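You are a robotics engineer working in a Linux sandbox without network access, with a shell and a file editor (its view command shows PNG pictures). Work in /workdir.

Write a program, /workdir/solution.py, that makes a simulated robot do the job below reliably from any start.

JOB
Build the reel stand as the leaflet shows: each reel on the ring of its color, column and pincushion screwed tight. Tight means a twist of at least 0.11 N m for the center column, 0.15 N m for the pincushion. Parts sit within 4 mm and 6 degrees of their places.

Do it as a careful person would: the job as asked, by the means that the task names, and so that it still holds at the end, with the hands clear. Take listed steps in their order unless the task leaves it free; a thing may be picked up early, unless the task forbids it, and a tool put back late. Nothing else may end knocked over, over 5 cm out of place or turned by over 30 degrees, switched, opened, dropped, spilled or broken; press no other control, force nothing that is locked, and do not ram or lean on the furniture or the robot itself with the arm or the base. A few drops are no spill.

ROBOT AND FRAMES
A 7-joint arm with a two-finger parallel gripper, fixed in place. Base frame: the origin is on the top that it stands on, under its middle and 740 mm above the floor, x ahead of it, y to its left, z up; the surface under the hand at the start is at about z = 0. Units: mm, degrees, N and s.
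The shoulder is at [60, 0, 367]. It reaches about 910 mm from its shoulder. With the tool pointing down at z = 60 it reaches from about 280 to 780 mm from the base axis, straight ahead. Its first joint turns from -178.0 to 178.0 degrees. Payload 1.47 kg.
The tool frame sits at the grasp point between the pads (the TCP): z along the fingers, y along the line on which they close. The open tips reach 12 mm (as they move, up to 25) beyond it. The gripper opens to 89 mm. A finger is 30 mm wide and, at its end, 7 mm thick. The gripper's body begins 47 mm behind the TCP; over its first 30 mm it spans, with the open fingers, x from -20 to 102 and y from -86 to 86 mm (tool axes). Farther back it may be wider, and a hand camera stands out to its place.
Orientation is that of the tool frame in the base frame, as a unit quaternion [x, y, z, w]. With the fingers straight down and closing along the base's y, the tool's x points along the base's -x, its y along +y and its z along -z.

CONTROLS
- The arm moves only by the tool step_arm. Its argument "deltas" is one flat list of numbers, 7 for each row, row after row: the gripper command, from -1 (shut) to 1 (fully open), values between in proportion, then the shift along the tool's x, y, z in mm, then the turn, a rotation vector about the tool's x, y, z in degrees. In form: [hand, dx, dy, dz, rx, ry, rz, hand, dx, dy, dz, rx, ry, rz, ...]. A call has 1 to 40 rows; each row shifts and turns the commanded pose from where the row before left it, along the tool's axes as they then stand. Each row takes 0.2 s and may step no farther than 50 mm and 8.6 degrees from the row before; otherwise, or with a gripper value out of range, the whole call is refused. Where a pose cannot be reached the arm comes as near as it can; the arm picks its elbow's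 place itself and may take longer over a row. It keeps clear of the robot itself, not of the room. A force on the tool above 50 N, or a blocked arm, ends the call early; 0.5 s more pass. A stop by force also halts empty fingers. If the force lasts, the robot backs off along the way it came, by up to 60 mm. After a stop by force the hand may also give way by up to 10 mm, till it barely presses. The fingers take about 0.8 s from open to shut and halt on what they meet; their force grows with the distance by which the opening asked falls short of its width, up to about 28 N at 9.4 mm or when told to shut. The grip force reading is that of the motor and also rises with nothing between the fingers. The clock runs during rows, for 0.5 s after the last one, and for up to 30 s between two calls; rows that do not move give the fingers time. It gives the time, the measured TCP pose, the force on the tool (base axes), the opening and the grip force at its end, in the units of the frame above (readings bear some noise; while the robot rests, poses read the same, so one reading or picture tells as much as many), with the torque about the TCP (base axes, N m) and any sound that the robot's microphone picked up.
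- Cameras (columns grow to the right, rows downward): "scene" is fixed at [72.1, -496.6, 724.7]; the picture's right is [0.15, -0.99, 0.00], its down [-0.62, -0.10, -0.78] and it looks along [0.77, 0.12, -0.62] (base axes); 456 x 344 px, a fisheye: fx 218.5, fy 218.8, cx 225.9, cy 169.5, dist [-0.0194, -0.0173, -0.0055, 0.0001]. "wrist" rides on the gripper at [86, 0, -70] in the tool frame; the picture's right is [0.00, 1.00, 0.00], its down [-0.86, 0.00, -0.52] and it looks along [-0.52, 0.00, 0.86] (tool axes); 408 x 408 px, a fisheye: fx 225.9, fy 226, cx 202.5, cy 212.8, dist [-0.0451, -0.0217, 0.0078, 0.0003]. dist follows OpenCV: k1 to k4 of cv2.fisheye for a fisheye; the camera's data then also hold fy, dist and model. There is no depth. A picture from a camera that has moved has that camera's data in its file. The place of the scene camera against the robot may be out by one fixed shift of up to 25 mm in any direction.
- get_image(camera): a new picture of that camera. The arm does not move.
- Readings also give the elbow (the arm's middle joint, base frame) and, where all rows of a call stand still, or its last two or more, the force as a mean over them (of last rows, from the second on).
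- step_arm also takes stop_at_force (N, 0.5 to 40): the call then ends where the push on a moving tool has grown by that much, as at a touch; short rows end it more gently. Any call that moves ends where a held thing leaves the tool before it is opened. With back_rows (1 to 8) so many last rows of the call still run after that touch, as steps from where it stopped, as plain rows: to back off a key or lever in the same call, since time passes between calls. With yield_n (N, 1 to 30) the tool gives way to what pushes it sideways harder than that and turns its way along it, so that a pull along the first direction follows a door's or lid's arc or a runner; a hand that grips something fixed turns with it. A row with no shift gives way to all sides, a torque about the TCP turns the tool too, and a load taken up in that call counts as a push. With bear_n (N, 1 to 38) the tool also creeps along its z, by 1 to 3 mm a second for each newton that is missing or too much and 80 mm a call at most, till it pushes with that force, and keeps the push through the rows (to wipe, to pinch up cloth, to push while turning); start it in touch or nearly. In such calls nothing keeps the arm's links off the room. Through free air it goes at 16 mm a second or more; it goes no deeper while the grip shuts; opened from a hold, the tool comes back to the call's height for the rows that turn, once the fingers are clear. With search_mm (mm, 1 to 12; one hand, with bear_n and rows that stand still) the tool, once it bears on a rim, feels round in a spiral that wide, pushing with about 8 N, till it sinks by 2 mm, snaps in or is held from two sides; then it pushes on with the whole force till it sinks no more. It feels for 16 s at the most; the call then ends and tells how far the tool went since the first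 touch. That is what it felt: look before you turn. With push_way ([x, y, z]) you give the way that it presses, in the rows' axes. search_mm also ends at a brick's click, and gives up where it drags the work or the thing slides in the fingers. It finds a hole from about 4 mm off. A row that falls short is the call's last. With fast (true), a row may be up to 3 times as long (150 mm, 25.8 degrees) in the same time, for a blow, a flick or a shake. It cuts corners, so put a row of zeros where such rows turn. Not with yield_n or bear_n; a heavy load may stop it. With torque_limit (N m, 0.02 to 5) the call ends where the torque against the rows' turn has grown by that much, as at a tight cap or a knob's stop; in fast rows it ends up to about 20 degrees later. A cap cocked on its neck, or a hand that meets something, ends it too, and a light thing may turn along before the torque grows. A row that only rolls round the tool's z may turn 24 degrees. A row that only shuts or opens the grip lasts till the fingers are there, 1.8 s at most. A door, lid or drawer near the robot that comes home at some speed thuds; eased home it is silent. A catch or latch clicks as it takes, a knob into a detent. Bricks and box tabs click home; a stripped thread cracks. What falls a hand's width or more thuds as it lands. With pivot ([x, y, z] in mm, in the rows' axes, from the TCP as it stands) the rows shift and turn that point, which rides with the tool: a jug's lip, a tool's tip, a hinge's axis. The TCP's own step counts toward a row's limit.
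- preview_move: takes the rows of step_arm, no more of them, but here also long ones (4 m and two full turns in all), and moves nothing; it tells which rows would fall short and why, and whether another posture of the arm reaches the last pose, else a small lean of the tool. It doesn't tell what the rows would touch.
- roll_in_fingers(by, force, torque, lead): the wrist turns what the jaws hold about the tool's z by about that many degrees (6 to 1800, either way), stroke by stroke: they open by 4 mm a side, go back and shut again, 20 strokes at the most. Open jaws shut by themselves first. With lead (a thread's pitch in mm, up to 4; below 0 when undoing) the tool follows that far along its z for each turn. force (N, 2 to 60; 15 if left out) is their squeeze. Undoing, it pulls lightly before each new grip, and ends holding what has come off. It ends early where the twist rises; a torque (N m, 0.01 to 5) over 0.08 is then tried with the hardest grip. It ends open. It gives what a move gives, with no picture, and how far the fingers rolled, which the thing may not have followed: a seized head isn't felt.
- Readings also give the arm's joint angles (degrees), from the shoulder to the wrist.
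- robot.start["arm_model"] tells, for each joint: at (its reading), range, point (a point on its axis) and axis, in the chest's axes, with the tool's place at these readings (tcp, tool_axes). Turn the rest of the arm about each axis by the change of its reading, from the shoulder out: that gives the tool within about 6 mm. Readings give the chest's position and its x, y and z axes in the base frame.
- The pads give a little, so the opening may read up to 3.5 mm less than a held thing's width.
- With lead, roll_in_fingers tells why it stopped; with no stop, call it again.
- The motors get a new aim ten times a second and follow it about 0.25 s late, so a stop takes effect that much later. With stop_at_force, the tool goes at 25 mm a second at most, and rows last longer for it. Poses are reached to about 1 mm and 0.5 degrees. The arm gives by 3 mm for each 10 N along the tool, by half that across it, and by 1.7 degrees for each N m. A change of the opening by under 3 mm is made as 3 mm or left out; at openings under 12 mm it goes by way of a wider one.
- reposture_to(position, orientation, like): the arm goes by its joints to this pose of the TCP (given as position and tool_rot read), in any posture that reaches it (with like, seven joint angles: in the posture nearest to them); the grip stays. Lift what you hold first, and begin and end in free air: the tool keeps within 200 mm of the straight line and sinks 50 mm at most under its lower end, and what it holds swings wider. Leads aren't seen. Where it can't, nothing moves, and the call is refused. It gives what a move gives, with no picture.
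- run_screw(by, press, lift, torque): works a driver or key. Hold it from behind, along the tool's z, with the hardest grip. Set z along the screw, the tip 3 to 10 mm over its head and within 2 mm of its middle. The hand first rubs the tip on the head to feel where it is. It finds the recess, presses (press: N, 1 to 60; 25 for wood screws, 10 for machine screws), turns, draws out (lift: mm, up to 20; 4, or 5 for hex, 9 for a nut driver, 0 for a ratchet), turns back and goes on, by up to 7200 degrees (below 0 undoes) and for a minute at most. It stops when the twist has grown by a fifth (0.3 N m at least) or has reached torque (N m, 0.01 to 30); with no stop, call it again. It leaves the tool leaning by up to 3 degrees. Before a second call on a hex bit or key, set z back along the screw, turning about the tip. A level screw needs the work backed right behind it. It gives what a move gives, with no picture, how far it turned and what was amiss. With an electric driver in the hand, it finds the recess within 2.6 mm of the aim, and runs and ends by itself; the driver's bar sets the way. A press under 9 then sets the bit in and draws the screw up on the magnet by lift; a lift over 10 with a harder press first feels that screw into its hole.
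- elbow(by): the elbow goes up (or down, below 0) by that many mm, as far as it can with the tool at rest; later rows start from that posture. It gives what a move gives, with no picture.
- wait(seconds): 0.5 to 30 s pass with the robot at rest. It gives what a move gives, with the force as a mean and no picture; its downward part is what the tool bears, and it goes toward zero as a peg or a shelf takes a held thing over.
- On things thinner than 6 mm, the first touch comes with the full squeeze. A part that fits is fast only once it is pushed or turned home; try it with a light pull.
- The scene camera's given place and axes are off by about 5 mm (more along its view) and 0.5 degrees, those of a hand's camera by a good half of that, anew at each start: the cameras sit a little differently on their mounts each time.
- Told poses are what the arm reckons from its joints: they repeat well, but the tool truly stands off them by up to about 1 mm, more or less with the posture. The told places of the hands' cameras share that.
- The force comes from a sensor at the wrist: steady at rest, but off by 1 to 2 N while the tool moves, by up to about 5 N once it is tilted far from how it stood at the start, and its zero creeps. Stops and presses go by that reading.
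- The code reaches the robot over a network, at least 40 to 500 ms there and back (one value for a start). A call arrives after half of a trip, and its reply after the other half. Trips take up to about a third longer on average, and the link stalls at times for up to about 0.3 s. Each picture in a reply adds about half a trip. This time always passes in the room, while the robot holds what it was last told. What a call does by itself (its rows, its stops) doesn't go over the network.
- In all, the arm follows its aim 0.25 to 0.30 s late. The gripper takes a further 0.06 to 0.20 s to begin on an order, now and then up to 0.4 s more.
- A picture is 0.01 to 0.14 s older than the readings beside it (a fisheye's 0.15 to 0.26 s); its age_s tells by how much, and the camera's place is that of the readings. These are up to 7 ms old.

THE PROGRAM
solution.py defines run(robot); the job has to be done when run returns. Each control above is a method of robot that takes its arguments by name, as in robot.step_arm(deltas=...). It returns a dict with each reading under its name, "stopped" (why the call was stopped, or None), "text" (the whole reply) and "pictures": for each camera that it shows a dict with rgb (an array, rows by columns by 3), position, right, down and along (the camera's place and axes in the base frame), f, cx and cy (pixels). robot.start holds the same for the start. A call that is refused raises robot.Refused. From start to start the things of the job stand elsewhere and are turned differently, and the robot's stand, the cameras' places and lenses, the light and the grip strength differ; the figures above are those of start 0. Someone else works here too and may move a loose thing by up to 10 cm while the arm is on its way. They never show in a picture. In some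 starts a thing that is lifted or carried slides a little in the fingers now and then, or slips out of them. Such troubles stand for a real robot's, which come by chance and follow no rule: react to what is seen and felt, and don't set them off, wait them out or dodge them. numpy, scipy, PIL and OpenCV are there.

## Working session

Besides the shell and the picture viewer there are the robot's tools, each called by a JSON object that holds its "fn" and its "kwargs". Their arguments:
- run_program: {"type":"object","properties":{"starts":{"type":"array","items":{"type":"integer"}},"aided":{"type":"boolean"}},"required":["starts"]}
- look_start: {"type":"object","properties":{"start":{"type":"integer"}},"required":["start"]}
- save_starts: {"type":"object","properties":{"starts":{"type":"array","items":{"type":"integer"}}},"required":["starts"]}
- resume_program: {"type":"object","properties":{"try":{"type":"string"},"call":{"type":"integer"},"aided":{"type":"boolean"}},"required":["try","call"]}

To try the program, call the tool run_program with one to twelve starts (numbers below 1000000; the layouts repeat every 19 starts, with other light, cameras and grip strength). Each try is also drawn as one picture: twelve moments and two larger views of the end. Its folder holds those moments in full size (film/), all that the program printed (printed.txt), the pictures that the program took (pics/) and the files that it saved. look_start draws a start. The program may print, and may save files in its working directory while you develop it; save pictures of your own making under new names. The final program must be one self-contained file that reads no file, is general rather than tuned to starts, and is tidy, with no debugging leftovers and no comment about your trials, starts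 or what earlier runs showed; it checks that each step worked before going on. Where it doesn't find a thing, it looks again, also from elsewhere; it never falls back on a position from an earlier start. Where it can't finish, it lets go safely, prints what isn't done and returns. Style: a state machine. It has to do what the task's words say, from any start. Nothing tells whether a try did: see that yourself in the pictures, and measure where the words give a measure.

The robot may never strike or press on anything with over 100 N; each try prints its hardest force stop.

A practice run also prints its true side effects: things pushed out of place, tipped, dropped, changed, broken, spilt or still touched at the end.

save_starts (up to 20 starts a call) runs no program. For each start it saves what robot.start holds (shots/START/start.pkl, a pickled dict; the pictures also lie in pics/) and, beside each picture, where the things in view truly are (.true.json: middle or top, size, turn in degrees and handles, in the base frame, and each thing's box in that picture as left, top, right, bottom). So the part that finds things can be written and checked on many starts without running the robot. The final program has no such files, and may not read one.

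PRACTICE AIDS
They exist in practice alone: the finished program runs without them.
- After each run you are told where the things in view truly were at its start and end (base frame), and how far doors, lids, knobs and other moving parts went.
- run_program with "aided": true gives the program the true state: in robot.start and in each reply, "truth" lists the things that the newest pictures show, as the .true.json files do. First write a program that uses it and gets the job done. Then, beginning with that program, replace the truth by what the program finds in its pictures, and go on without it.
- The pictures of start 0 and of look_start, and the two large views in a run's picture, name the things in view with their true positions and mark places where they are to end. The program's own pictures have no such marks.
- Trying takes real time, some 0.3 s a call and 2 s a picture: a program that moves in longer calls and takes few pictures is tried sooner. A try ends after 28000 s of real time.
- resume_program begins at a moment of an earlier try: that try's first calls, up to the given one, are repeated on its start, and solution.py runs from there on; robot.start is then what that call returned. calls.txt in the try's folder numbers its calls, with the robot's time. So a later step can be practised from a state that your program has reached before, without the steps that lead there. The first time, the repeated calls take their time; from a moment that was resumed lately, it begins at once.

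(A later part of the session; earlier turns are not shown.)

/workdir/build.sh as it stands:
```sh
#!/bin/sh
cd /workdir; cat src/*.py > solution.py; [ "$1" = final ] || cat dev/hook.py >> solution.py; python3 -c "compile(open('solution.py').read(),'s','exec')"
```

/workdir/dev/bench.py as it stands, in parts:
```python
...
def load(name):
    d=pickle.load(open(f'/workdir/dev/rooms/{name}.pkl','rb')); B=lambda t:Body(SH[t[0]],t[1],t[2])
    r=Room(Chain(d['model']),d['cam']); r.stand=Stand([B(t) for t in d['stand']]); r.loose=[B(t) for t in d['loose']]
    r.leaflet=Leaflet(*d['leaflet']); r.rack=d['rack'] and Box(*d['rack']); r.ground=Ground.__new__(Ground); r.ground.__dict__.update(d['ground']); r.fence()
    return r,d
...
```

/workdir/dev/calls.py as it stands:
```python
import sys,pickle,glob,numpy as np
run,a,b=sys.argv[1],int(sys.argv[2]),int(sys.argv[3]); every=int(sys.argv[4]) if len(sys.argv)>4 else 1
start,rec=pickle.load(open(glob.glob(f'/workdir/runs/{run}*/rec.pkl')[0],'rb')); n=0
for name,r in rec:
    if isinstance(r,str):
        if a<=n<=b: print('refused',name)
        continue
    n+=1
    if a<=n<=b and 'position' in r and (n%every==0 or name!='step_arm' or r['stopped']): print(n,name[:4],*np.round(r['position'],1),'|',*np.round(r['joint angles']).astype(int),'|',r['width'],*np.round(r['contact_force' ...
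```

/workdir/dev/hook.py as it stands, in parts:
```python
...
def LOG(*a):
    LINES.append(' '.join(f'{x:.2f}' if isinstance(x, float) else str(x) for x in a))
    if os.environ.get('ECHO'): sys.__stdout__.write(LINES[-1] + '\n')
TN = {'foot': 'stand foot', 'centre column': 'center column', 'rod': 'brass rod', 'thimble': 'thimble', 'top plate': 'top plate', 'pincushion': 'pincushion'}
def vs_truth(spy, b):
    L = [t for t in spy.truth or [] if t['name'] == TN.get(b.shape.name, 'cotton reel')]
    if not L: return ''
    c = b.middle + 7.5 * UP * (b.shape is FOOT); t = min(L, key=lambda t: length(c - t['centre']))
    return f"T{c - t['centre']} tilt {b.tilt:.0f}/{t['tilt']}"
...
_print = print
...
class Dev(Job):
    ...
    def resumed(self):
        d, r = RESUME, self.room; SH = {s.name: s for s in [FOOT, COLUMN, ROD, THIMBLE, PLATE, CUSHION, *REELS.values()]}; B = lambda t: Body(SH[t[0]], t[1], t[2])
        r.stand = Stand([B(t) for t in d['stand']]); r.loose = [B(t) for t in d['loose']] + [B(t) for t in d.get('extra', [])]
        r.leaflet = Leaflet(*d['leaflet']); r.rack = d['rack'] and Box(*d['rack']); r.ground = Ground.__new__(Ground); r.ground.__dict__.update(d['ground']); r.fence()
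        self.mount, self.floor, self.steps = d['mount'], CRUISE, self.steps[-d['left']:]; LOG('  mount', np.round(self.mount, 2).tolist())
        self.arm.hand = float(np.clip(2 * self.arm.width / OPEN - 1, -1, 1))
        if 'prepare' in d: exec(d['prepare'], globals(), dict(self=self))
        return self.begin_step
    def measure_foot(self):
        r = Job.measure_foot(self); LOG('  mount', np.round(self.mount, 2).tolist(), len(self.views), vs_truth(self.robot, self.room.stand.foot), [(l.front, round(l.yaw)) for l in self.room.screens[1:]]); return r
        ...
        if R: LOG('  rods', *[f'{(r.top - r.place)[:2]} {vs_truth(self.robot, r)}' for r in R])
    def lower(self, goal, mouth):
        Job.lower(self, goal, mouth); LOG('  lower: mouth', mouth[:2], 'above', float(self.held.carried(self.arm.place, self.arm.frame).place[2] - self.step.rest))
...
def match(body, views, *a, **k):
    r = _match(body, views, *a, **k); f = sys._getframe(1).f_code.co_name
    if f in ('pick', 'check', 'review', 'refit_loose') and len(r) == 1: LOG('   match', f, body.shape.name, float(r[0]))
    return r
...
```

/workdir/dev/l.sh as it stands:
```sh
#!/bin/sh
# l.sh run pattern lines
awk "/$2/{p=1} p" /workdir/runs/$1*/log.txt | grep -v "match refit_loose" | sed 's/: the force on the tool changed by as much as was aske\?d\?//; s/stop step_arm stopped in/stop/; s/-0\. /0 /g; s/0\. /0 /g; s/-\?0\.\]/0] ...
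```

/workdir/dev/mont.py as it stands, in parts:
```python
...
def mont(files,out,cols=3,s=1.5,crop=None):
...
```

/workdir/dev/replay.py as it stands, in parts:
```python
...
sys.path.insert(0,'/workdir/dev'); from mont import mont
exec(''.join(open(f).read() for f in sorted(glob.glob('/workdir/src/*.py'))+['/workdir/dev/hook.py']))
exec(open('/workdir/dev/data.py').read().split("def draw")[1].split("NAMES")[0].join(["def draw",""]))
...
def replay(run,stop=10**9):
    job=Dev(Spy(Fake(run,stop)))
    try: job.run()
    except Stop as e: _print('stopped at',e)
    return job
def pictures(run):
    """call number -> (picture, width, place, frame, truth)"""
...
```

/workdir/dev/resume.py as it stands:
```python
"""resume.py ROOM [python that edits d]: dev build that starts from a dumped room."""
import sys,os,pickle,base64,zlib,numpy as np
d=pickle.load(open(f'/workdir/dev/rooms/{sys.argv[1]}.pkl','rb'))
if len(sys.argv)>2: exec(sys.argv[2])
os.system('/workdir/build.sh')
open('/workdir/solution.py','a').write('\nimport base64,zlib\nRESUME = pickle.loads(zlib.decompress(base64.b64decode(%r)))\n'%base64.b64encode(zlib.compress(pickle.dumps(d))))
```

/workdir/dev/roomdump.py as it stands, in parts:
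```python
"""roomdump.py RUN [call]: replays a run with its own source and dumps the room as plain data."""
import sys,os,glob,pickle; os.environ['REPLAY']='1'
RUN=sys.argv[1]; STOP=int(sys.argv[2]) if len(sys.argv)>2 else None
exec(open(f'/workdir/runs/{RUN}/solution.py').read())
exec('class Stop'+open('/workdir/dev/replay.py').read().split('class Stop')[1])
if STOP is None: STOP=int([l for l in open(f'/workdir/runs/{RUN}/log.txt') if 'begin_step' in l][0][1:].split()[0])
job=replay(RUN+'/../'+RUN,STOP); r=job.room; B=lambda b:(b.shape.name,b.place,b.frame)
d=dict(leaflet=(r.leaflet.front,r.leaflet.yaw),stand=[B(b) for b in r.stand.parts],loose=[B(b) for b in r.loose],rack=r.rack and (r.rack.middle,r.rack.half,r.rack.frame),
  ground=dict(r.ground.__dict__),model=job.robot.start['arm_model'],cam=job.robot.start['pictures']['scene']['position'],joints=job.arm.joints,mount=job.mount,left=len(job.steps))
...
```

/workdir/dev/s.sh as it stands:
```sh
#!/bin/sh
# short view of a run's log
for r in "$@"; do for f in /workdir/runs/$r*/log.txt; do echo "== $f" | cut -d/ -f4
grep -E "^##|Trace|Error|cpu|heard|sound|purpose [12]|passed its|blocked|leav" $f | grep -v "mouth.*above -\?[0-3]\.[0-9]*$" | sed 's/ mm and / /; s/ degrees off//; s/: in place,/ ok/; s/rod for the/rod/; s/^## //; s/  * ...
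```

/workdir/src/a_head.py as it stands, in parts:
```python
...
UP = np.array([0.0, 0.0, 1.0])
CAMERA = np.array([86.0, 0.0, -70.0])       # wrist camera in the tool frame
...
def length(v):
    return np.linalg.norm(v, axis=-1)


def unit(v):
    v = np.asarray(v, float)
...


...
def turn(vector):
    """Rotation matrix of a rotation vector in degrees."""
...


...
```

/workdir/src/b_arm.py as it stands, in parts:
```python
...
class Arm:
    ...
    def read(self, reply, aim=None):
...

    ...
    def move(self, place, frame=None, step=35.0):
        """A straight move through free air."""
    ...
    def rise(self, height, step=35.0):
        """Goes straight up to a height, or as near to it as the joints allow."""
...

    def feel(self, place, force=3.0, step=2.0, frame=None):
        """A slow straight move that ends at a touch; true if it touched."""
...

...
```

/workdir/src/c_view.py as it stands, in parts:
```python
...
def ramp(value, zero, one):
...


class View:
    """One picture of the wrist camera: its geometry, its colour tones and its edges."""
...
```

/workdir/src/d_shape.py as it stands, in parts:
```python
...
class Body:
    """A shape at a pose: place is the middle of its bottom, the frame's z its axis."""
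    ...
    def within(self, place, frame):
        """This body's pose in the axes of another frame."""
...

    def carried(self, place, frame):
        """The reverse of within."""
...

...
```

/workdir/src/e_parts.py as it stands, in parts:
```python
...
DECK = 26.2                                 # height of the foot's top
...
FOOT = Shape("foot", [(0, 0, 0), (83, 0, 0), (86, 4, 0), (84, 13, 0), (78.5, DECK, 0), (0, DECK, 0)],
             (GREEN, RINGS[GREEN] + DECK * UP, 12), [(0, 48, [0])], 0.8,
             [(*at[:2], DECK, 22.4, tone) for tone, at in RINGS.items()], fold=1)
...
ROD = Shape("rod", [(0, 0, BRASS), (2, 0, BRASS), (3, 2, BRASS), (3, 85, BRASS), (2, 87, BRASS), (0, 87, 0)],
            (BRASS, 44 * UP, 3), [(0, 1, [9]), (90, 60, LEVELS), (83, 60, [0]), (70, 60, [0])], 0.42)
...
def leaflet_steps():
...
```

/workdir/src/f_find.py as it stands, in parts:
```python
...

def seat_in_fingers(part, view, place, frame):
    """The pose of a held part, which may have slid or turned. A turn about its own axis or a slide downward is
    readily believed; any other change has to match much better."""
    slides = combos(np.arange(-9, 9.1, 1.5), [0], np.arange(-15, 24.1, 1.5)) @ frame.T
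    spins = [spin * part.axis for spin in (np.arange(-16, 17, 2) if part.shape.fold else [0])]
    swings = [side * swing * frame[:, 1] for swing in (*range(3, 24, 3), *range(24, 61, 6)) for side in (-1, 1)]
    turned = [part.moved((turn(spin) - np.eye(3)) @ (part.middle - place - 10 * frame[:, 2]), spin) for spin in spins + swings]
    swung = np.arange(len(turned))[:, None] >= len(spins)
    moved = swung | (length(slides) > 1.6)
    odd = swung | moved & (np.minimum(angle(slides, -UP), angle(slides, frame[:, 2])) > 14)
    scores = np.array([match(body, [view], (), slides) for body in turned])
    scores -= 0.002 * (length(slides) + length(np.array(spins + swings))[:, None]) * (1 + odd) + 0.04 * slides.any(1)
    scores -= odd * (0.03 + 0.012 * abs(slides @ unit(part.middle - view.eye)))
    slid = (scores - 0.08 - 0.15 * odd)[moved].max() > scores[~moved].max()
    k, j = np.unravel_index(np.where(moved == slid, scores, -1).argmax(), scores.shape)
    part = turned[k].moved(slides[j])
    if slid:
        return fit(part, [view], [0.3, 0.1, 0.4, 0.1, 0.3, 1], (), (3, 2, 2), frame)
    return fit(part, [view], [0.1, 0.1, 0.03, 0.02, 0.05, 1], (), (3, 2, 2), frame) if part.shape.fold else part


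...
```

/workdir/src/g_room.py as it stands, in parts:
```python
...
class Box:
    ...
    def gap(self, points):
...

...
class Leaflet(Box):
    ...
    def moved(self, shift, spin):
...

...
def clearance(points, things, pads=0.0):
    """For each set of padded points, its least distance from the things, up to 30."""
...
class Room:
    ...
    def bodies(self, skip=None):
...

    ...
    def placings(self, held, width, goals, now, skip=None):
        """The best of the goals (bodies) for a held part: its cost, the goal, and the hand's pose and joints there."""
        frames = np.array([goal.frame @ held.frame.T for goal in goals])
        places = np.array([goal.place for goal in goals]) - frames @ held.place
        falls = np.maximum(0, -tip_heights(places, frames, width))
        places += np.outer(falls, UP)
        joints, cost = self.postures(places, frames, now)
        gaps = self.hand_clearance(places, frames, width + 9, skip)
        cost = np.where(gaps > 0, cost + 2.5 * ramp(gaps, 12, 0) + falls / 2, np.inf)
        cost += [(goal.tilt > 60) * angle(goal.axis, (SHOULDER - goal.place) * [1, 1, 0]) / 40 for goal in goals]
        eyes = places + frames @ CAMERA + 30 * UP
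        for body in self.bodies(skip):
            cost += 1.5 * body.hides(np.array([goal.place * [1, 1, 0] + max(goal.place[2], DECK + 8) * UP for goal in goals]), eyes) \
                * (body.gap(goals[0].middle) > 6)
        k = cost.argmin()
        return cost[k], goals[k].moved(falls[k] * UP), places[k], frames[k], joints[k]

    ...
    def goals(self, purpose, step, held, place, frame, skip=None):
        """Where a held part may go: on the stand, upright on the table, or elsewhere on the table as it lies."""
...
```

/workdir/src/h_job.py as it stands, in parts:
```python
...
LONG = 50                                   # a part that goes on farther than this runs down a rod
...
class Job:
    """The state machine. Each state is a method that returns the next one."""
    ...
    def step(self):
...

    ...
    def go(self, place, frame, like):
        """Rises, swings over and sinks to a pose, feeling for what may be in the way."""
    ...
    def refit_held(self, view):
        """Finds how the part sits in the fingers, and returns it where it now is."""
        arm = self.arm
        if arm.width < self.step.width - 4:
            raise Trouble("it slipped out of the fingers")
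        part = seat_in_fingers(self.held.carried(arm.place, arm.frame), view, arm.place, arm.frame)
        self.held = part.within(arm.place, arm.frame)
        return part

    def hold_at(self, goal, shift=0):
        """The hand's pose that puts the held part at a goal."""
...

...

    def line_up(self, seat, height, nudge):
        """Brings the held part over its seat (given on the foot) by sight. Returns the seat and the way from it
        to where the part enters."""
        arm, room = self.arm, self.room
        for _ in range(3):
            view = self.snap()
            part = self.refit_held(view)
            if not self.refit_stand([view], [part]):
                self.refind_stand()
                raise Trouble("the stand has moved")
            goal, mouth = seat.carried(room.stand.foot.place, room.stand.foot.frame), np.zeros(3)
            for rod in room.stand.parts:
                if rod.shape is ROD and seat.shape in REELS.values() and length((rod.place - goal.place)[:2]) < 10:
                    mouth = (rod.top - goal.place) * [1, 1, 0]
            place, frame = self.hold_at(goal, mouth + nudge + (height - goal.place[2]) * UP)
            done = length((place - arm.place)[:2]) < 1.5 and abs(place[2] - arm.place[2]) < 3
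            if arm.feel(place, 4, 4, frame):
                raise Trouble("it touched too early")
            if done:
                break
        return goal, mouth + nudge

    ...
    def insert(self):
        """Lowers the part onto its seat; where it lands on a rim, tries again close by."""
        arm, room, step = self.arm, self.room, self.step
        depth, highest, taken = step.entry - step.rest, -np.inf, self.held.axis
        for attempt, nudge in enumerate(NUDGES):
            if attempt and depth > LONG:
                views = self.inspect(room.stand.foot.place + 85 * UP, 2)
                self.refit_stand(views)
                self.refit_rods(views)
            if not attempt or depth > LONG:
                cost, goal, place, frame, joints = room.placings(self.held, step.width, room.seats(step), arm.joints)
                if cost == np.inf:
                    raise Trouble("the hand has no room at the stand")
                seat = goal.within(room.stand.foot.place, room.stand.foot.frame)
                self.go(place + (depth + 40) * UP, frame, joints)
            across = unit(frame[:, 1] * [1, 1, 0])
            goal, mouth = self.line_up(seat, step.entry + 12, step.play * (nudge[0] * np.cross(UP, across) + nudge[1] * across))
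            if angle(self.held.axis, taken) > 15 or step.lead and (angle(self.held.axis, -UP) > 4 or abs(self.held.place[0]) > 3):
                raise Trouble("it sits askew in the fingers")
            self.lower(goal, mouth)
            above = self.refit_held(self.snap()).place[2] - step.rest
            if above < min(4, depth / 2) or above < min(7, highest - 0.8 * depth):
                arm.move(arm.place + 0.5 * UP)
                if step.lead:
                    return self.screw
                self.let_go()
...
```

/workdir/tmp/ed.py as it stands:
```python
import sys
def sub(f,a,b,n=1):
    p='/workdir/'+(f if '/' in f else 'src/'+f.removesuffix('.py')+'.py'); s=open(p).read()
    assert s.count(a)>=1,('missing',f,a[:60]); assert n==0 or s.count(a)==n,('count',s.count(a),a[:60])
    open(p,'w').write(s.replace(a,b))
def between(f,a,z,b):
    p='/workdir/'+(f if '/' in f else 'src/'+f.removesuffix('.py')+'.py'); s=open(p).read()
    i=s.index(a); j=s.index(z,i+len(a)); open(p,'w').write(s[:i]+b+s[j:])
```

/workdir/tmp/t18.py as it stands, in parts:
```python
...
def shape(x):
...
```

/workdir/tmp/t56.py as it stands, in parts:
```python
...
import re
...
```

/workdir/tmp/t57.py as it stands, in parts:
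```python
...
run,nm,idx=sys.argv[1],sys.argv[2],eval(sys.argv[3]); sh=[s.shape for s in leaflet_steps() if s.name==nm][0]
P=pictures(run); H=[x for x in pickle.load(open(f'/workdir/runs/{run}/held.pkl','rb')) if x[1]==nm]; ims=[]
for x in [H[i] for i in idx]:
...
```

View /workdir/tmp/m.png

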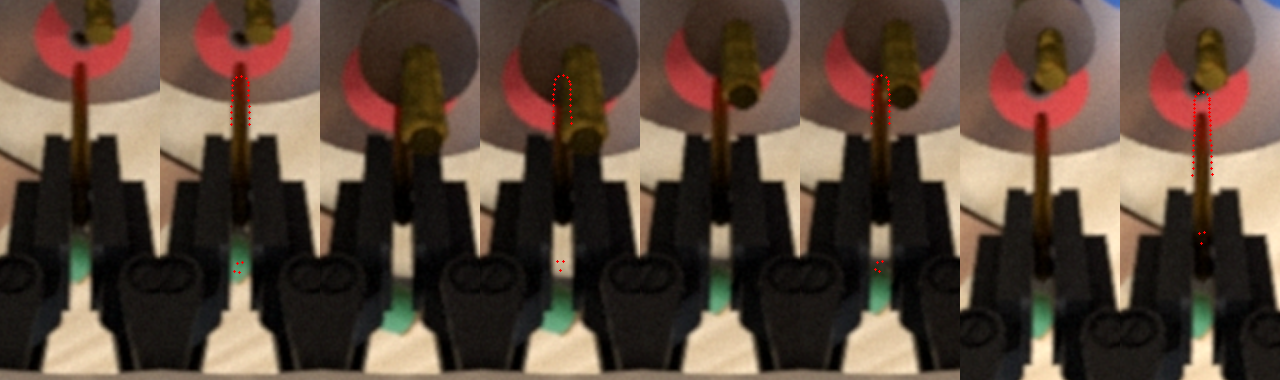

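```bash
cd /workdir/tmp; export OMP_NUM_THREADS=1 OPENBLAS_NUM_THREADS=1; python3 ../dev/roomdump.py 032_start66 240 | tail -1; grep -n "^\[2[34]" ../runs/032_start66/log.txt; cat > e5.py <<'E'
from ed import *
between('g_room','        eyes = places + frames @ CAMERA + 30 * UP','        k = cost.argmin()','''        sights = np.linspace(places + frames @ CAMERA, places + frames @ held.place, 30, axis=1)[:, 10:27]
        screens = [body for body in self.bodies(skip) if body.gap(goals[0].middle) > 6 and body.shape is not FOOT]
        cost += sum(1.2 * ramp(clearance(sights + rise * UP, screens), 12, 0) for rise in (0, 30))
''')
sub('h_job','''            if not attempt or depth > LONG:
''','''            gauging = step.shape is ROD and (attempt + bool(step.failures)) % 2
            if not attempt or depth > LONG or gauging:
''')
sub('h_job','''                self.go(place + (depth + 40) * UP, frame, joints)
''','''                self.go(place + (depth + 40) * UP, frame, joints)
                if gauging:
                    self.gauge(goal)
''')
sub('h_job','''    def line_up(self''','''    def gauge(self, goal):
        """A rod that has slid along its length looks much the same, so its end is felt for on the foot, beside its hole."""
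        arm = self.arm
        place, _ = self.hold_at(goal, 10 * unit((goal.place - self.room.stand.foot.place) * [1, 1, 0]))
        arm.move(place + (arm.place[2] - place[2]) * UP)
        if arm.feel(place, 3, 2):
            rod = self.held.carried(arm.place, arm.frame)
            self.held = rod.moved((DECK - rod.place[2]) * rod.axis).within(arm.place, arm.frame)
        arm.rise(arm.place[2] + 15)

    def line_up(self''')
sub('h_job','view, arm.place, arm.frame)\n        self.held = part','view, arm.place, arm.frame, self.room.stand.parts)\n        self.held = part')
sub('f_find','def seat_in_fingers(part, view, place, frame):','def seat_in_fingers(part, view, place, frame, others):')
sub('f_find','match(body, [view], (), slides) for body in turned','match(body, [view], others, slides) for body in turned')
sub('f_find','], (), (3, 2, 2), frame)','], others, (3, 2, 2), frame)',2)
sub('dev/hook.py','''    def lower(self''','''    def gauge(self, goal):
        h = self.held; Job.gauge(self, goal); LOG('## GAUGE', (self.held.place - h.place).round(1))
    def lower(self''')
E
python3 e5.py; cat > t58.py <<'E'
exec(open('/workdir/dev/replay.py').read())
# in-hand fit with and without the stand as occluder, on recorded pictures
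for run in sys.argv[1:]:
    P=pictures(run); H=pickle.load(open(f'/workdir/runs/{run}/held.pkl','rb')); S=leaflet_steps(); out={}; tm=[0,0]
    for x in H:
        if x[0] not in P: continue
        p=P[x[0]]; k=[s.name for s in S].index(x[1]); ft=[t for t in p[4] or [] if t['name']=='stand foot']; tt=[t for t in p[4] or [] if t['name']==TN.get(S[k].shape.name,'cotton reel')]
        if not ft or not tt: continue
        v=View(p[0],p[1],x[4]); b=Body(S[k].shape,x[2],x[3]).carried(p[2],p[3]); c=np.array(ft[0]['centre'])*[1,1,0]
        if length((b.middle-c)[:2])>90: continue
        foot=max((Body(FOOT,c,turn((ft[0]['yaw']+a)*UP)) for a in (0,90,180,270)),key=lambda f:match(f,[v])[0])
        others=[foot]+[Body(s.shape,s.spot+s.home*UP).carried(foot.place,foot.frame) for s in S[:k]]; t=min((np.array(t['centre']) for t in tt),key=lambda q:length(q-b.middle))
        e=[]
        for i,o in enumerate(((),others)):
            t0=time.process_time(); e.append(length(seat_in_fingers(b,v,p[2],p[3],o).middle-t)); tm[i]+=time.process_time()-t0
        if abs(e[0]-e[1])>0.6: _print(run,x[0],x[1],np.round(e,1))
    _print(run,np.round(tm,1))
E
python3 t58.py 032_start66 032_start68 032_start70 031_start63 032_start71
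```

```text
032_start66 8
80:[230 401s] check rod for the green reel
85:[241 413s] begin_step rod for the red reel
86:[241 413s] locate rod for the red reel
032_start66 277 rod for the red reel [12.9 11.7]
032_start66 291 rod for the red reel [13.3 14.8]
032_start66 307 rod for the red reel [10.8 14. ]
032_start66 314 rod for the red reel [14.  11.9]
032_start66 [4.2 6.8]
032_start68 725 thimble [1.1 0.4]
032_start68 [1.6 2.7]
032_start70 [1.6 2.7]
031_start63 [1.6 2.7]
032_start71 257 rod for the green reel [1.7 0.7]
032_start71 [1.7 2.9]
```

```bash
cd /workdir/tmp; export OMP_NUM_THREADS=1 OPENBLAS_NUM_THREADS=1; cat > e6.py <<'E'
from ed import *
sub('dev/hook.py','''        return self.begin_step
    def measure_foot''','''        if d.get('held'): self.held, self.arm.hand = Body(self.step.shape, *d['held']), -1.0
        if d.get('only'): self.steps = self.steps[:d['only']]
        return getattr(self, d.get('state', 'begin_step'))
    def measure_foot''')
E
python3 e6.py; python3 ../dev/resume.py 032_start66_240 "
x=[x for x in pickle.load(open('/workdir/runs/032_start66/held.pkl','rb')) if x[1]=='rod for the red reel'][0]
d.update(held=(x[2],x[3]),state='insert',left=8,only=1); print(len(d['stand']))"
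```

```text
2
```

{"fn": "resume_program", "kwargs": {"try": "032_start66", "call": 269, "aided": true}}

```text
start 66: the program ran to its end; ended at 531 s after 60 calls; force stops 0; side effects: none; picture: runs/033_start66/film.png
truly, at the start (base frame, mm): brass rod middle [610.0, -330.0, 52.0], turned 0.0 degrees; cotton reel middle [581.0, -247.0, 31.0], turned 173.0 degrees; brass rod middle [560.0, -330.0, 52.0], turned 0.0 degrees; cotton reel middle [512.0, -174.0, 17.0], turned 4.0 degrees; brass rod middle [510.0, -330.0, 52.0], turned 0.0 degrees; cotton reel middle [646.0, -287.0, 31.0], turned 20.0 degrees; top plate middle [45.0, -300.0, 26.0], turned 180.0 degrees; thimble middle [95.0, -228.0, 19.0], turned 0.0 degrees; center column middle [173.0, -398.0, 19.0], turned -131.0 degrees; pincushion middle [160.0, -255.0, 31.0], turned 0.0 degrees; stand foot middle [330.0, -280.0, 21.0], turned 180.0 degrees
truly, at the end (base frame, mm): cotton reel middle [581.0, -247.0, 31.0], turned 173.0 degrees; brass rod middle [365.0, -260.0, 54.0], turned 150.0 degrees; cotton reel middle [512.0, -174.0, 17.0], turned 4.0 degrees; brass rod middle [331.0, -321.0, 54.0], turned -121.0 degrees; top plate middle [45.0, -300.0, 26.0], turned -180.0 degrees; thimble middle [95.0, -228.0, 19.0], turned 0.0 degrees; center column middle [330.0, -280.0, 71.0], turned -176.0 degrees; pincushion middle [160.0, -255.0, 31.0], turned 0.0 degrees; stand foot middle [330.0, -280.0, 21.0], turned 180.0 degrees; reel board middle [560.0, -290.0, 16.0], turned -180.0 degrees; top parts board middle [90.0, -300.0, 9.0], turned -180.0 degrees; small neck band middle [647.0, -450.0, 2.0], its own corners [[568.0, -415.0, 1.0], [567.0, -481.0, 1.0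], [568.0, -484.0, 2.0], [568.0, -418.0, 3.0]], 56% lying open; stand leaflet middle [58.0, -559.0, 133.0], turned 178.0 degrees
The reel stand is built.
```

```bash
cd /workdir; dev/l.sh 033_start66 "insert" 40 | grep -v "^ stand\|SLID"
```

```text
[0 0s] insert rod for the red reel
 inhand [0 0 0] [ 0 0 0] m 0.41 T[-1. 1.1 13.3] tilt 0/1
 inhand [ 0 0 0] [0 0 0] m 0.39 T[ 0.2 0.9 13.5] tilt 0/1
 stop row 9 [ 366.1 -258.8 102.4] [0.3 0.9 0.8] [-0.06, 0.05, -0.01] 5.50
 lower: mouth [0 0] above 13.71
 inhand [0 0 0] [0 0 0] m 0.31 T[-0.3 1. 13.2] tilt 0/1
 stop row 16 [ 375. -254.8 118.3] [0.4 0.3 0.8] [-0.04, 0.05, -0.01] 5.50
## GAUGE [-0.1 0 13.4]
 inhand [0 0 0] [0 0 0] m 0.58 T[ 0.2 0.4 -0.1] tilt 0/1
 inhand [ 0 0 0] [ 0 0 0] m 0.52 T[-0.1 1.1 0.5] tilt 0/1
 stop row 16 [ 365.7 -259.1 102.2] [-0.3 0.3 0.9] [-0.01, -0.02, -0.01] 5.50
 lower: mouth [0 0] above 0.10
 inhand [ 1.5 0 0 ] [0 0 0] m 0.29 T[ 1. 1.2 -0.4] tilt 0/1
 letgo [ 367.1 -258.8 10.1] [-40 14. -1. 144. 1. 22. -57.]
[35 498s] check rod for the red reel
 match check rod 0.64
## rod for the red reel: in place, 0.1 mm and 0.5 degrees off
 rods [-0.5 -0.5] T[ 0.6 0.6 -0.5] tilt 0/0
[45 510s] begin_step 
[45 510s] review 
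[59 529s] park 
## The reel stand is built.
cpu 4
```

```bash
cd /workdir; ./build.sh
```

```text
(no output)
```

{"fn": "run_program", "kwargs": {"starts": [72,73,74,75,76,77], "aided": true}}

```text
start 72: the program ran to its end; ended at 1706 s after 1000 calls; force stops 0; side effects: none; picture: runs/034_start72/film.png
truly, at the start (base frame, mm): brass rod middle [330.0, 560.0, 52.0], turned 90.0 degrees; cotton reel middle [182.0, 650.0, 23.0], turned 127.0 degrees; brass rod middle [330.0, 510.0, 52.0], turned 90.0 degrees; cotton reel middle [345.0, 380.0, 17.0], turned 18.0 degrees; brass rod middle [330.0, 460.0, 52.0], turned 90.0 degrees; cotton reel middle [196.0, 491.0, 27.0], turned 125.0 degrees; top plate middle [288.0, -4.0, 26.0], turned -93.0 degrees; thimble middle [219.0, 50.0, 19.0], turned 87.0 degrees; center column middle [307.0, 180.0, 15.0], turned -68.0 degrees; pincushion middle [250.0, 113.0, 31.0], turned 87.0 degrees; reel board middle [290.0, 510.0, 16.0], turned -90.0 degrees; stand foot middle [280.0, 280.0, 21.0], turned -90.0 degrees; small neck band middle [450.0, 598.0, 2.0], its own corners [[415.0, 518.0, 1.0], [481.0, 518.0, 1.0], [484.0, 519.0, 2.0], [417.0, 518.0, 3.0]], 56% lying open; grey cardigan middle [244.0, 809.0, 28.0], its own corners (two of the hem, then the upper outer ends) [[253.0, 883.0, 3.0], [315.0, 730.0, 3.0], [243.0, 754.0, 5.0], [188.0, 811.0, 2.0]], the middle of its top edge [302.0, 836.0, 2.0], 16% lying open
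truly, at the end (base frame, mm): brass rod middle [260.0, 244.0, 54.0], turned 29.0 degrees; cotton reel middle [258.0, 315.0, 49.0], turned 57.0 degrees; cotton reel middle [320.0, 281.0, 49.0], turned 82.0 degrees; cotton reel middle [260.0, 244.0, 49.0], turned 44.0 degrees; top plate middle [279.0, 280.0, 95.0], turned 31.0 degrees; thimble middle [215.0, 280.0, 37.0], turned -140.0 degrees; pincushion middle [280.0, 280.0, 127.0], turned 114.0 degrees; stand foot middle [280.0, 280.0, 21.0], turned -90.0 degrees; reel board middle [290.0, 510.0, 16.0], turned -90.0 degrees; top parts board middle [290.0, 41.0, 9.0], turned -93.0 degrees; stand leaflet middle [539.0, 42.0, 133.0], turned -83.0 degrees; small neck band middle [450.0, 598.0, 2.0], its own corners [[415.0, 518.0, 1.0], [481.0, 518.0, 1.0], [484.0, 519.0, 2.0], [417.0, 518.0, 3.0]], 56% lying open
The reel stand is built.

start 73: the program ran to its end; ended at 991 s after 687 calls; force stops 0; side effects: none; picture: runs/034_start73/film.png
truly, at the start (base frame, mm): brass rod middle [330.0, 560.0, 52.0], turned 90.0 degrees; cotton reel middle [232.0, 499.0, 31.0], turned 123.0 degrees; brass rod middle [330.0, 510.0, 52.0], turned 90.0 degrees; cotton reel middle [210.0, 386.0, 17.0], turned 172.0 degrees; brass rod middle [330.0, 460.0, 52.0], turned 90.0 degrees; cotton reel middle [257.0, 640.0, 23.0], turned 167.0 degrees; top plate middle [293.0, -3.0, 26.0], turned -88.0 degrees; thimble middle [219.0, 45.0, 19.0], turned 92.0 degrees; center column middle [377.0, -7.0, 21.0], turned -148.0 degrees; pincushion middle [245.0, 111.0, 31.0], turned 92.0 degrees; stand leaflet middle [567.0, 49.0, 133.0], turned -91.0 degrees; top parts board middle [292.0, 42.0, 9.0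], turned -88.0 degrees; stand foot middle [280.0, 280.0, 21.0], turned -90.0 degrees
truly, at the end (base frame, mm): brass rod middle [259.0, 245.0, 54.0], turned 18.0 degrees; cotton reel middle [259.0, 316.0, 49.0], turned -97.0 degrees; brass rod middle [259.0, 316.0, 54.0], turned -101.0 degrees; cotton reel middle [320.0, 279.0, 49.0], turned 16.0 degrees; cotton reel middle [258.0, 245.0, 49.0], turned 107.0 degrees; top plate middle [293.0, -3.0, 26.0], turned -88.0 degrees; thimble middle [219.0, 45.0, 19.0], turned 92.0 degrees; center column middle [279.0, 280.0, 71.0], turned -131.0 degrees; pincushion middle [245.0, 111.0, 31.0], turned 92.0 degrees; stand foot middle [279.0, 280.0, 21.0], turned -90.0 degrees
Not done: thimble, top plate, pincushion.

start 74: the program ran to its end; ended at 1602 s after 821 calls; force stops 0; side effects: none; picture: runs/034_start74/film.png
truly, at the start (base frame, mm): brass rod middle [637.0, 141.0, 52.0], turned 36.0 degrees; cotton reel middle [541.0, 191.0, 31.0], turned 71.0 degrees; brass rod middle [597.0, 111.0, 52.0], turned 36.0 degrees; cotton reel middle [691.0, 173.0, 27.0], turned 65.0 degrees; brass rod middle [557.0, 82.0, 52.0], turned 36.0 degrees; cotton reel middle [530.0, 266.0, 23.0], turned 151.0 degrees; top plate middle [196.0, -206.0, 26.0], turned -145.0 degrees; center column middle [294.0, -239.0, 21.0], turned 30.0 degrees; pincushion middle [264.0, -103.0, 31.0], turned 35.0 degrees; reel board middle [573.0, 144.0, 16.0], turned -144.0 degrees; stand foot middle [396.0, 0.0, 21.0], turned -135.0 degrees; small neck band middle [741.0, 104.0, 2.0], its own corners [[660.0, 73.0, 1.0], [706.0, 25.0, 1.0], [709.0, 24.0, 2.0], [661.0, 71.0, 3.0]], 56% lying open; grey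 cardigan middle [745.0, 399.0, 28.0], its own corners (two of the hem, then the upper outer ends) [[803.0, 445.0, 3.0], [739.0, 293.0, 3.0], [706.0, 361.0, 5.0], [706.0, 440.0, 2.0]], the middle of its top edge [805.0, 377.0, 2.0], 16% lying open
truly, at the end (base frame, mm): cotton reel middle [405.0, 39.0, 49.0], turned -148.0 degrees; cotton reel middle [356.0, -12.0, 49.0], turned 73.0 degrees; top plate middle [396.0, -1.0, 95.0], turned -136.0 degrees; thimble middle [349.0, 46.0, 37.0], turned 175.0 degrees; center column middle [395.0, 0.0, 71.0], turned 135.0 degrees; pincushion middle [395.0, 0.0, 127.0], turned 66.0 degrees; stand foot middle [395.0, 0.0, 21.0], turned -135.0 degrees; reel board middle [573.0, 144.0, 16.0], turned -144.0 degrees; top parts board middle [233.0, -180.0, 9.0], turned -145.0 degrees; stand leaflet middle [397.0, -378.0, 133.0], turned -132.0 degrees; small neck band middle [741.0, 104.0, 2.0], its own corners [[660.0, 73.0, 1.0], [706.0, 25.0, 1.0], [709.0, 24.0, 2.0], [661.0, 71.0, 3.0]], 56% lying open
The reel stand is built.

start 75: the program ran to its end; ended at 1410 s after 818 calls; force stops 0; side effects: none; picture: runs/034_start75/film.png
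truly, at the start (base frame, mm): brass rod middle [678.0, -332.0, 52.0], turned 6.0 degrees; cotton reel middle [621.0, -226.0, 31.0], turned -75.0 degrees; brass rod middle [629.0, -337.0, 52.0], turned 6.0 degrees; cotton reel middle [511.0, -336.0, 23.0], turned -88.0 degrees; brass rod middle [579.0, -342.0, 52.0], turned 6.0 degrees; cotton reel middle [708.0, -278.0, 31.0], turned -140.0 degrees; top plate middle [94.0, -315.0, 26.0], turned -176.0 degrees; thimble middle [139.0, -240.0, 19.0], turned 4.0 degrees; center column middle [183.0, -367.0, 21.0], turned 4.0 degrees; pincushion middle [206.0, -263.0, 31.0], turned 4.0 degrees; stand foot middle [380.0, -280.0, 21.0], turned 180.0 degrees; reel board middle [625.0, -297.0, 16.0], turned -174.0 degrees; small neck band middle [697.0, -450.0, 2.0], its own corners [[618.0, -415.0, 1.0], [617.0, -481.0, 1.0], [618.0, -484.0, 2.0], [618.0, -418.0, 3.0]], 56% lying open
truly, at the end (base frame, mm): cotton reel middle [381.0, -319.0, 49.0], turned 162.0 degrees; cotton reel middle [343.0, -260.0, 49.0], turned -41.0 degrees; top plate middle [379.0, -280.0, 95.0], turned 60.0 degrees; thimble middle [379.0, -213.0, 37.0], turned 62.0 degrees; pincushion middle [379.0, -280.0, 127.0], turned 16.0 degrees; stand foot middle [379.0, -280.0, 21.0], turned 180.0 degrees; top parts board middle [139.0, -312.0, 9.0], turned -176.0 degrees; reel board middle [624.0, -296.0, 16.0], turned -175.0 degrees; stand leaflet middle [113.0, -554.0, 133.0], turned -177.0 degrees
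The reel stand is built.

start 76: the program ran to its end; ended at 1344 s after 790 calls; force stops 0; side effects: none; picture: runs/034_start76/film.png
truly, at the start (base frame, mm): brass rod middle [332.0, -134.0, 52.0], turned 91.0 degrees; cotton reel middle [260.0, -130.0, 31.0], turned 16.0 degrees; brass rod middle [333.0, -184.0, 52.0], turned 91.0 degrees; cotton reel middle [267.0, -272.0, 31.0], turned -14.0 degrees; brass rod middle [334.0, -234.0, 52.0], turned 91.0 degrees; cotton reel middle [166.0, -140.0, 23.0], turned 74.0 degrees; top plate middle [288.0, -709.0, 26.0], turned -95.0 degrees; center column middle [406.0, -541.0, 13.0], turned 12.0 degrees; pincushion middle [253.0, -590.0, 31.0], turned 85.0 degrees; small neck band middle [450.0, -102.0, 2.0], its own corners [[415.0, -182.0, 1.0], [482.0, -182.0, 1.0], [484.0, -181.0, 2.0], [418.0, -182.0, 3.0]], 56% lying open; reel board middle [293.0, -185.0, 16.0], turned -89.0 degrees; grey cardigan middle [245.0, 109.0, 28.0], its own corners (two of the hem, then the upper outer ends) [[253.0, 183.0, 3.0], [315.0, 30.0, 3.0], [244.0, 54.0, 5.0], [188.0, 111.0, 2.0]], the middle of its top edge [303.0, 136.0, 2.0], 16% lying open; stand foot middle [280.0, -420.0, 21.0], turned -90.0 degrees
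truly, at the end (base frame, mm): cotton reel middle [261.0, -384.0, 49.0], turned -34.0 degrees; cotton reel middle [322.0, -420.0, 49.0], turned 115.0 degrees; brass rod middle [321.0, -420.0, 54.0], turned -136.0 degrees; top plate middle [281.0, -420.0, 95.0], turned -91.0 degrees; center column middle [280.0, -420.0, 71.0], turned 20.0 degrees; pincushion middle [280.0, -420.0, 127.0], turned -1.0 degrees; stand foot middle [280.0, -420.0, 21.0], turned -90.0 degrees; reel board middle [293.0, -185.0, 16.0], turned -89.0 degrees; stand leaflet middle [521.0, -604.0, 133.0], turned -92.0 degrees; top parts board middle [292.0, -664.0, 9.0], turned -95.0 degrees; small neck band middle [450.0, -102.0, 2.0], its own corners [[415.0, -182.0, 1.0], [482.0, -182.0, 1.0], [484.0, -181.0, 2.0], [418.0, -182.0, 3.0]], 56% lying open
The reel stand is built.

start 77: the program ran to its end; ended at 1403 s after 885 calls; force stops 0; side effects: none; picture: runs/034_start77/film.png
truly, at the start (base frame, mm): brass rod middle [700.0, 233.0, 52.0], turned 45.0 degrees; cotton reel middle [641.0, 364.0, 23.0], turned 175.0 degrees; brass rod middle [665.0, 198.0, 52.0], turned 45.0 degrees; cotton reel middle [755.0, 211.0, 23.0], turned -109.0 degrees; brass rod middle [629.0, 162.0, 52.0], turned 45.0 degrees; cotton reel middle [708.0, 319.0, 27.0], turned 179.0 degrees; top plate middle [280.0, -124.0, 26.0], turned -126.0 degrees; thimble middle [251.0, -41.0, 19.0], turned 54.0 degrees; center column middle [363.0, -216.0, 13.0], turned 138.0 degrees; pincushion middle [311.0, -4.0, 31.0], turned 54.0 degrees; stand foot middle [467.0, 71.0, 21.0], turned -135.0 degrees; reel board middle [636.0, 226.0, 16.0], turned -135.0 degrees; small neck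 band middle [812.0, 175.0, 2.0], its own corners [[731.0, 143.0, 1.0], [777.0, 96.0, 1.0], [780.0, 95.0, 2.0], [732.0, 141.0, 3.0]], 56% lying open; top parts board middle [307.0, -87.0, 9.0], turned -126.0 degrees
truly, at the end (base frame, mm): cotton reel middle [476.0, 111.0, 49.0], turned 108.0 degrees; cotton reel middle [495.0, 42.0, 49.0], turned 64.0 degrees; brass rod middle [495.0, 42.0, 54.0], turned -89.0 degrees; cotton reel middle [426.0, 60.0, 49.0], turned 156.0 degrees; top plate middle [465.0, 71.0, 95.0], turned -135.0 degrees; pincushion middle [466.0, 71.0, 127.0], turned -85.0 degrees; stand foot middle [466.0, 71.0, 21.0], turned -135.0 degrees; reel board middle [636.0, 226.0, 16.0], turned -135.0 degrees; top parts board middle [307.0, -87.0, 9.0], turned -126.0 degrees; stand leaflet middle [466.0, -309.0, 133.0], turned -136.0 degrees; small neck band middle [812.0, 175.0, 2.0], its own corners [[731.0, 143.0, 1.0], [777.0, 96.0, 1.0], [780.0, 95.0, 2.0], [732.0, 141.0, 3.0]], 56% lying open
The reel stand is built.
```

```bash
cd /workdir; dev/s.sh 034; python3 tmp/t56.py 034 | cut -c1-50
```

```text
034_start72
P 2 [ 30. 32. 1. 123. 5. 68. 155.];P 1 [ 59. 48. 20. 142. -21. -45. -24.];heard: thud;centre column: the arm was stopped (the held thing left the tool; the commanded pose is no;centre column: it slipped out of the fingers;centre column ok, 0.37 N m;rod green reel ok;GAUGE [ 0. 0. -0.3];rod red reel ok;rod blue reel ok;P 2 [ 56. 39. 1. 104. -7. 55. -46.];P 1 [104. 53. -2. 123. 25. -49. 39.];BADFIT [ 1 0 -2];heard: thud;2 green reel: the arm was stopped (the held thing left the tool; the commanded pose is now t;green reel ok;red reel ok;blue reel ok;thimble ok;P 1 [ -2. 2. 2. 165. -1. 29. -1.];top plate ok;P 1 [ 28. 5. 3. 166. -3.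 25. -1.];pincushion ok, 0.41 N m;The reel stand is built.;cpu 137;
034_start73
P 2 [ -4. 12. 0. 158. 2. 10. 54.];P 1 [ 44. 46. 2. 138. 2. -49. -2.];centre column ok, 0.38 N m;rod green reel ok 0.2 5.1;rod red reel ok;rod blue reel ok;P 2 [ 68. 25. 1. 138. -2. 16. -12.];P 1 [ 69. 61. 9. 73. 23. 80. -146.];green reel ok;red reel ok;blue reel ok;10 thimble: the arm does not reach its goal;Not done: thimble, top plate, pincushion.;cpu 86;
034_start74
P 2 [-45. 13. -1. 157. -1. 10. 16.];P 1 [ 9. 39. 20. 121. 62. 39. -130.];SLID [-3 0 1] left 1;centre column ok, 0.36 N m;rod green reel ok;rod red reel ok;rod blue reel ok;green reel ok;red reel: it has moved;red reel ok;blue reel ok;thimble ok;top plate ok;P 1 [-30. 6. 3. 164. -0. 25. 1.];pincushion ok, 0.44 N m;The reel stand is built.;cpu 105;
034_start75
P 2 [-71. 19. 0. 146. 0. 15. 14.];centre column: something is in the hand's way;P 2 [ -2. 34. 1. 119. -1. 26. -58.];P 1 [ -5. 45. 1. 144. 1. -55. -0.];SLID [-1 0 -2] left 2;centre column ok, 0.28 N m;rod green reel ok 0.0 3.5;rod red reel ok;rod blue reel ok;green reel ok;red reel ok;blue reel ok;BADFIT [ 2 0 -12];thimble ok;SLID [-1 0 6] left 1;top plate ok;pincushion ok, 0.50 N m;The reel stand is built.;cpu 91;
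034_start76
P 1 [-44. 53. -8. 116. 17. -33. 18.];centre column ok, 0.27 N m;rod green reel ok 0.1 3.1;rod red reel ok;rod blue reel ok;SLID [ 0 -1 4] left 1;green reel ok;red reel ok;blue reel ok;SLID [-1 1 3] left 3;thimble ok;P 1 [-72. 64. 0. 63. -0. 38. -1.];top plate ok;pincushion ok, 0.30 N m;The reel stand is built.;cpu 90;
034_start77
P 2 [-32. 19. -2. 148. 1. 12. 97.];P 1 [ 37. 45. 2. 145. 1. -55. -1.];centre column ok, 0.26 N m;rod green reel ok;rod red reel ok;SLID [ 1 0 15] left 4;SLID [ 3 -1 -1] left 4;SLID [ 3 0 -3] left 4;GAUGE [ 0. 0. -3.2];2 SLID [3 0 0] left 3;rod blue reel ok 0.2 4.7;green reel ok;SLID [1 0 3] left 1;red reel ok;blue reel ok;thimble ok;top plate: the arm was stopped (stopped in row 4: the held thing left the tool; the comman;top plate ok;pincushion ok, 0.28 N m;The reel stand is built.;cpu 93;
start72 1019 dyaw 0 d [0 0] n 12 : 3 2 0 5 5 6 5 5
start73 1148 dyaw 0 d [0 0] n 18 : 0 2 1 1 1 0 1 2
start74 1152 dyaw 0 d [-1  0] n 30 : 1 -1 -2 1 -2 
start75 1094 dyaw 0 d [0 0] n 30 : -1 1 0 2 3 2 2 
start76 1042 dyaw 0 d [0 0] n 67 : -1 -3 -2 -1 -1 
start77 1049 dyaw 0 d [0 0] n 104 : 1 0 2 2 3 3 4 
```

```bash
cd /workdir; export OMP_NUM_THREADS=1 OPENBLAS_NUM_THREADS=1; dev/l.sh 034_start73 "begin_step thimble" 22; n=$(grep "begin_step thimble" runs/034_start73/log.txt | head -1 | cut -c2- | cut -d' ' -f1); python3 dev/calls.py 034_start73 $((n-4)) $((n+16)) | cut -c1-120; grep -h REFUSED runs/03[124]*/log.txt | sort | uniq -c
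```

```text
[614 926s] begin_step thimble
[614 926s] locate thimble
 REFUSED reposture_to it found no way there; nothing moved
 REFUSED reposture_to it found no way there; nothing moved
## thimble: the arm does not reach its goal
[627 943s] recover thimble
[628 944s] locate thimble
 REFUSED reposture_to it found no way there; nothing moved
## thimble: the arm does not reach its goal
[631 947s] recover thimble
[632 948s] locate thimble
 REFUSED reposture_to it found no way there; nothing moved
## thimble: the arm does not reach its goal
[635 951s] recover thimble
[636 952s] locate thimble
 REFUSED reposture_to it found no way there; nothing moved
## thimble: the arm does not reach its goal
[639 955s] recover thimble
[640 956s] locate thimble
 REFUSED reposture_to it found no way there; nothing moved
## thimble: the arm does not reach its goal
[643 958s] recover thimble
610 repo 256.9 232.4 149.6 | 47 -12 3 166 9 22 -39 | 88.8 0 0 0 
611 repo 259.5 239.4 149.5 | 49 -11 0 165 22 21 110 | 88.8 0 0 0 
612 repo 259.4 239.9 129.8 | 49 -5 1 165 22 17 109 | 88.8 0 0 0 
613 step 259.2 239.7 129.7 | 49 -5 1 165 22 17 109 | 88.8 0 0 0 
615 repo 258.8 239.8 149.3 | 48 -11 1 165 22 21 109 | 88.8 0 0 0 
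616 repo 91.5 297.3 149.5 | 75 -7 4 158 18 36 64 | 88.8 0 0 0 
617 repo -64.3 252.8 149.8 | 90 -2 20 152 15 49 18 | 88.8 0 0 0 
618 repo -63.6 253.5 129.8 | 90 2 20 152 13 45 19 | 88.8 0 0 0 
619 step -63.6 253.5 130.0 | 90 2 20 152 13 45 19 | 88.8 0 0 0 
refused reposture_to
621 step -140.2 238.4 159.2 | 50 25 85 143 -37 62 4 | 88.8 0 0 0 
622 step -140.2 238.6 159.4 | 50 25 85 143 -37 62 4 | 88.8 0 0 0 
624 repo -142.2 241.4 179.6 | 53 28 85 137 -36 72 3 | 88.8 0 0 0 
refused reposture_to
625 step -121.8 234.3 179.1 | 50 25 85 139 -32 72 10 | 88.8 0 0 0 
626 step -122.1 234.4 179.2 | 50 25 85 139 -32 72 10 | 88.8 0 0 0 
627 step -122.1 234.3 179.2 | 50 25 85 139 -32 72 10 | 88.8 0 0 0 
628 step -122.1 234.3 179.2 | 50 25 85 139 -32 72 10 | 88.8 0 0 0 
refused reposture_to
629 step -122.1 234.3 179.2 | 50 25 85 139 -32 72 10 | 88.8 0 0 0 
630 step -122.1 234.3 179.2 | 50 25 85 139 -32 72 10 | 88.8 0 0 0 
     17    REFUSED reposture_to it found no way there; nothing moved
```

```bash
cd /workdir; export OMP_NUM_THREADS=1 OPENBLAS_NUM_THREADS=1; grep -E "find thimble|loose \[" runs/034_start73/log.txt | head -3 | cut -c1-420; grep -c REFUSED runs/03[124]*/log.txt | grep -v ":0"; grep -h -A0 "find thimble" runs/03[124]*/log.txt | awk 'length>60' | cut -c1-130 | head -20; python3 - <<'E'
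exec(open('/workdir/dev/replay.py').read())
P=pictures('034_start73'); mont([P[k][0]['rgb'][:,:,::-1].copy() for k in (620,623)]+[cv2.imread(f'/workdir/runs/034_start73/film/'+sorted(os.listdir('/workdir/runs/034_start73/film'))[-1])],'/workdir/tmp/m.png',3,1.0)
E
```

```text
   find thimble [(0.58, [-71, 213, 35], 93), (0.56, [219, 43, 19], 0), (0.55, [-64, 228, 37], 0)]
  loose [('pinc', [244, 110, 31], 0), ('top ', [292, -3, 26], 0), ('gree', [210, 386, 16], 91), ('red ', [232, 499, 31], 0), ('blue', [257, 640, 23], 0), ('rod', [330, 510, 52], 0), ('rod', [330, 460, 52], 0), ('rod', [330, 560, 51], 0), ('cent', [377, -8, 21], 90), ('thim', [-71, 213, 35], 93)]
runs/031_start61/log.txt:2
runs/034_start72/log.txt:1
runs/034_start73/log.txt:14
   find thimble [(0.55, [85, -159, 19], 0), (0.29, [-221, -151, 37], 0), (0.21, [621, 287, 37], 0)]
   find thimble [(0.59, [86, -159, 19], 0), (0.26, [85, -172, 35], 96), (0.21, [51, -160, 20], 178)]
   find thimble [(0.6, [103, -222, 19], 0), (0.35, [794, -244, 18], 92), (0.31, [-42, -110, 37], 0)]
   find thimble [(0.59, [104, -222, 20], 11), (0.38, [116, -203, 8], 93), (0.18, [87, -212, 7], 99)]
   find thimble [(0.62, [123, -200, 19], 0), (0.41, [52, 175, 36], 180), (0.4, [-166, -168, 37], 0)]
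   find thimble [(0.6, [123, -201, 19], 0), (0.39, [155, -189, 6], 95), (0.27, [96, -200, 11], 95)]
   find thimble [(0.61, [140, -216, 19], 0), (0.37, [880, -587, 37], 0), (0.3, [830, -299, 14], 95)]
   find thimble [(0.62, [193, -130, 19], 0), (0.31, [175, -147, 13], 96), (0.24, [190, -148, 37], 0)]
   find thimble [(0.61, [141, -233, 19], 0), (0.39, [157, -216, 7], 95), (0.26, [116, -246, 9], 92)]
   find thimble [(0.59, [95, -227, 19], 0), (0.28, [801, -241, 12], 23), (0.25, [781, -291, 9], 97)]
   find thimble [(0.4, [152, -90, 19], 0), (0.38, [666, 387, 17], 24), (0.28, [626, 419, 15], 24)]
   find thimble [(0.54, [153, -90, 19], 0), (0.44, [168, -55, 7], 95), (0.4, [125, -92, 19], 179)]
   find thimble [(0.53, [153, -90, 19], 0), (0.44, [156, -82, 36], 178), (0.28, [125, -93, 10], 95)]
   find thimble [(0.54, [153, -89, 19], 0), (0.39, [288, 15, 37], 94), (0.29, [141, -102, 19], 97)]
   find thimble [(0.61, [49, -237, 19], 0), (0.5, [787, -637, 37], 0), (0.31, [737, -196, 15], 30)]
   find thimble [(0.61, [178, -5, 19], 0), (0.38, [-97, 219, 35], 96), (0.37, [-113, 196, 15], 22)]
   find thimble [(0.5, [178, -5, 19], 0), (0.28, [173, 10, 21], 97), (0.22, [179, 24, 11], 95)]
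   find thimble [(0.49, [178, -5, 19], 0), (0.34, [173, 24, 8], 97), (0.29, [173, 11, 20], 96)]
   find thimble [(0.61, [309, -269, 11], 0), (0.29, [305, -271, 36], 95), (0.16, [321, -272, 37], 0)]
   find thimble [(0.58, [219, 49, 19], 0), (0.48, [-73, 202, 14], 22), (0.47, [-66, 222, 37], 0)]
```

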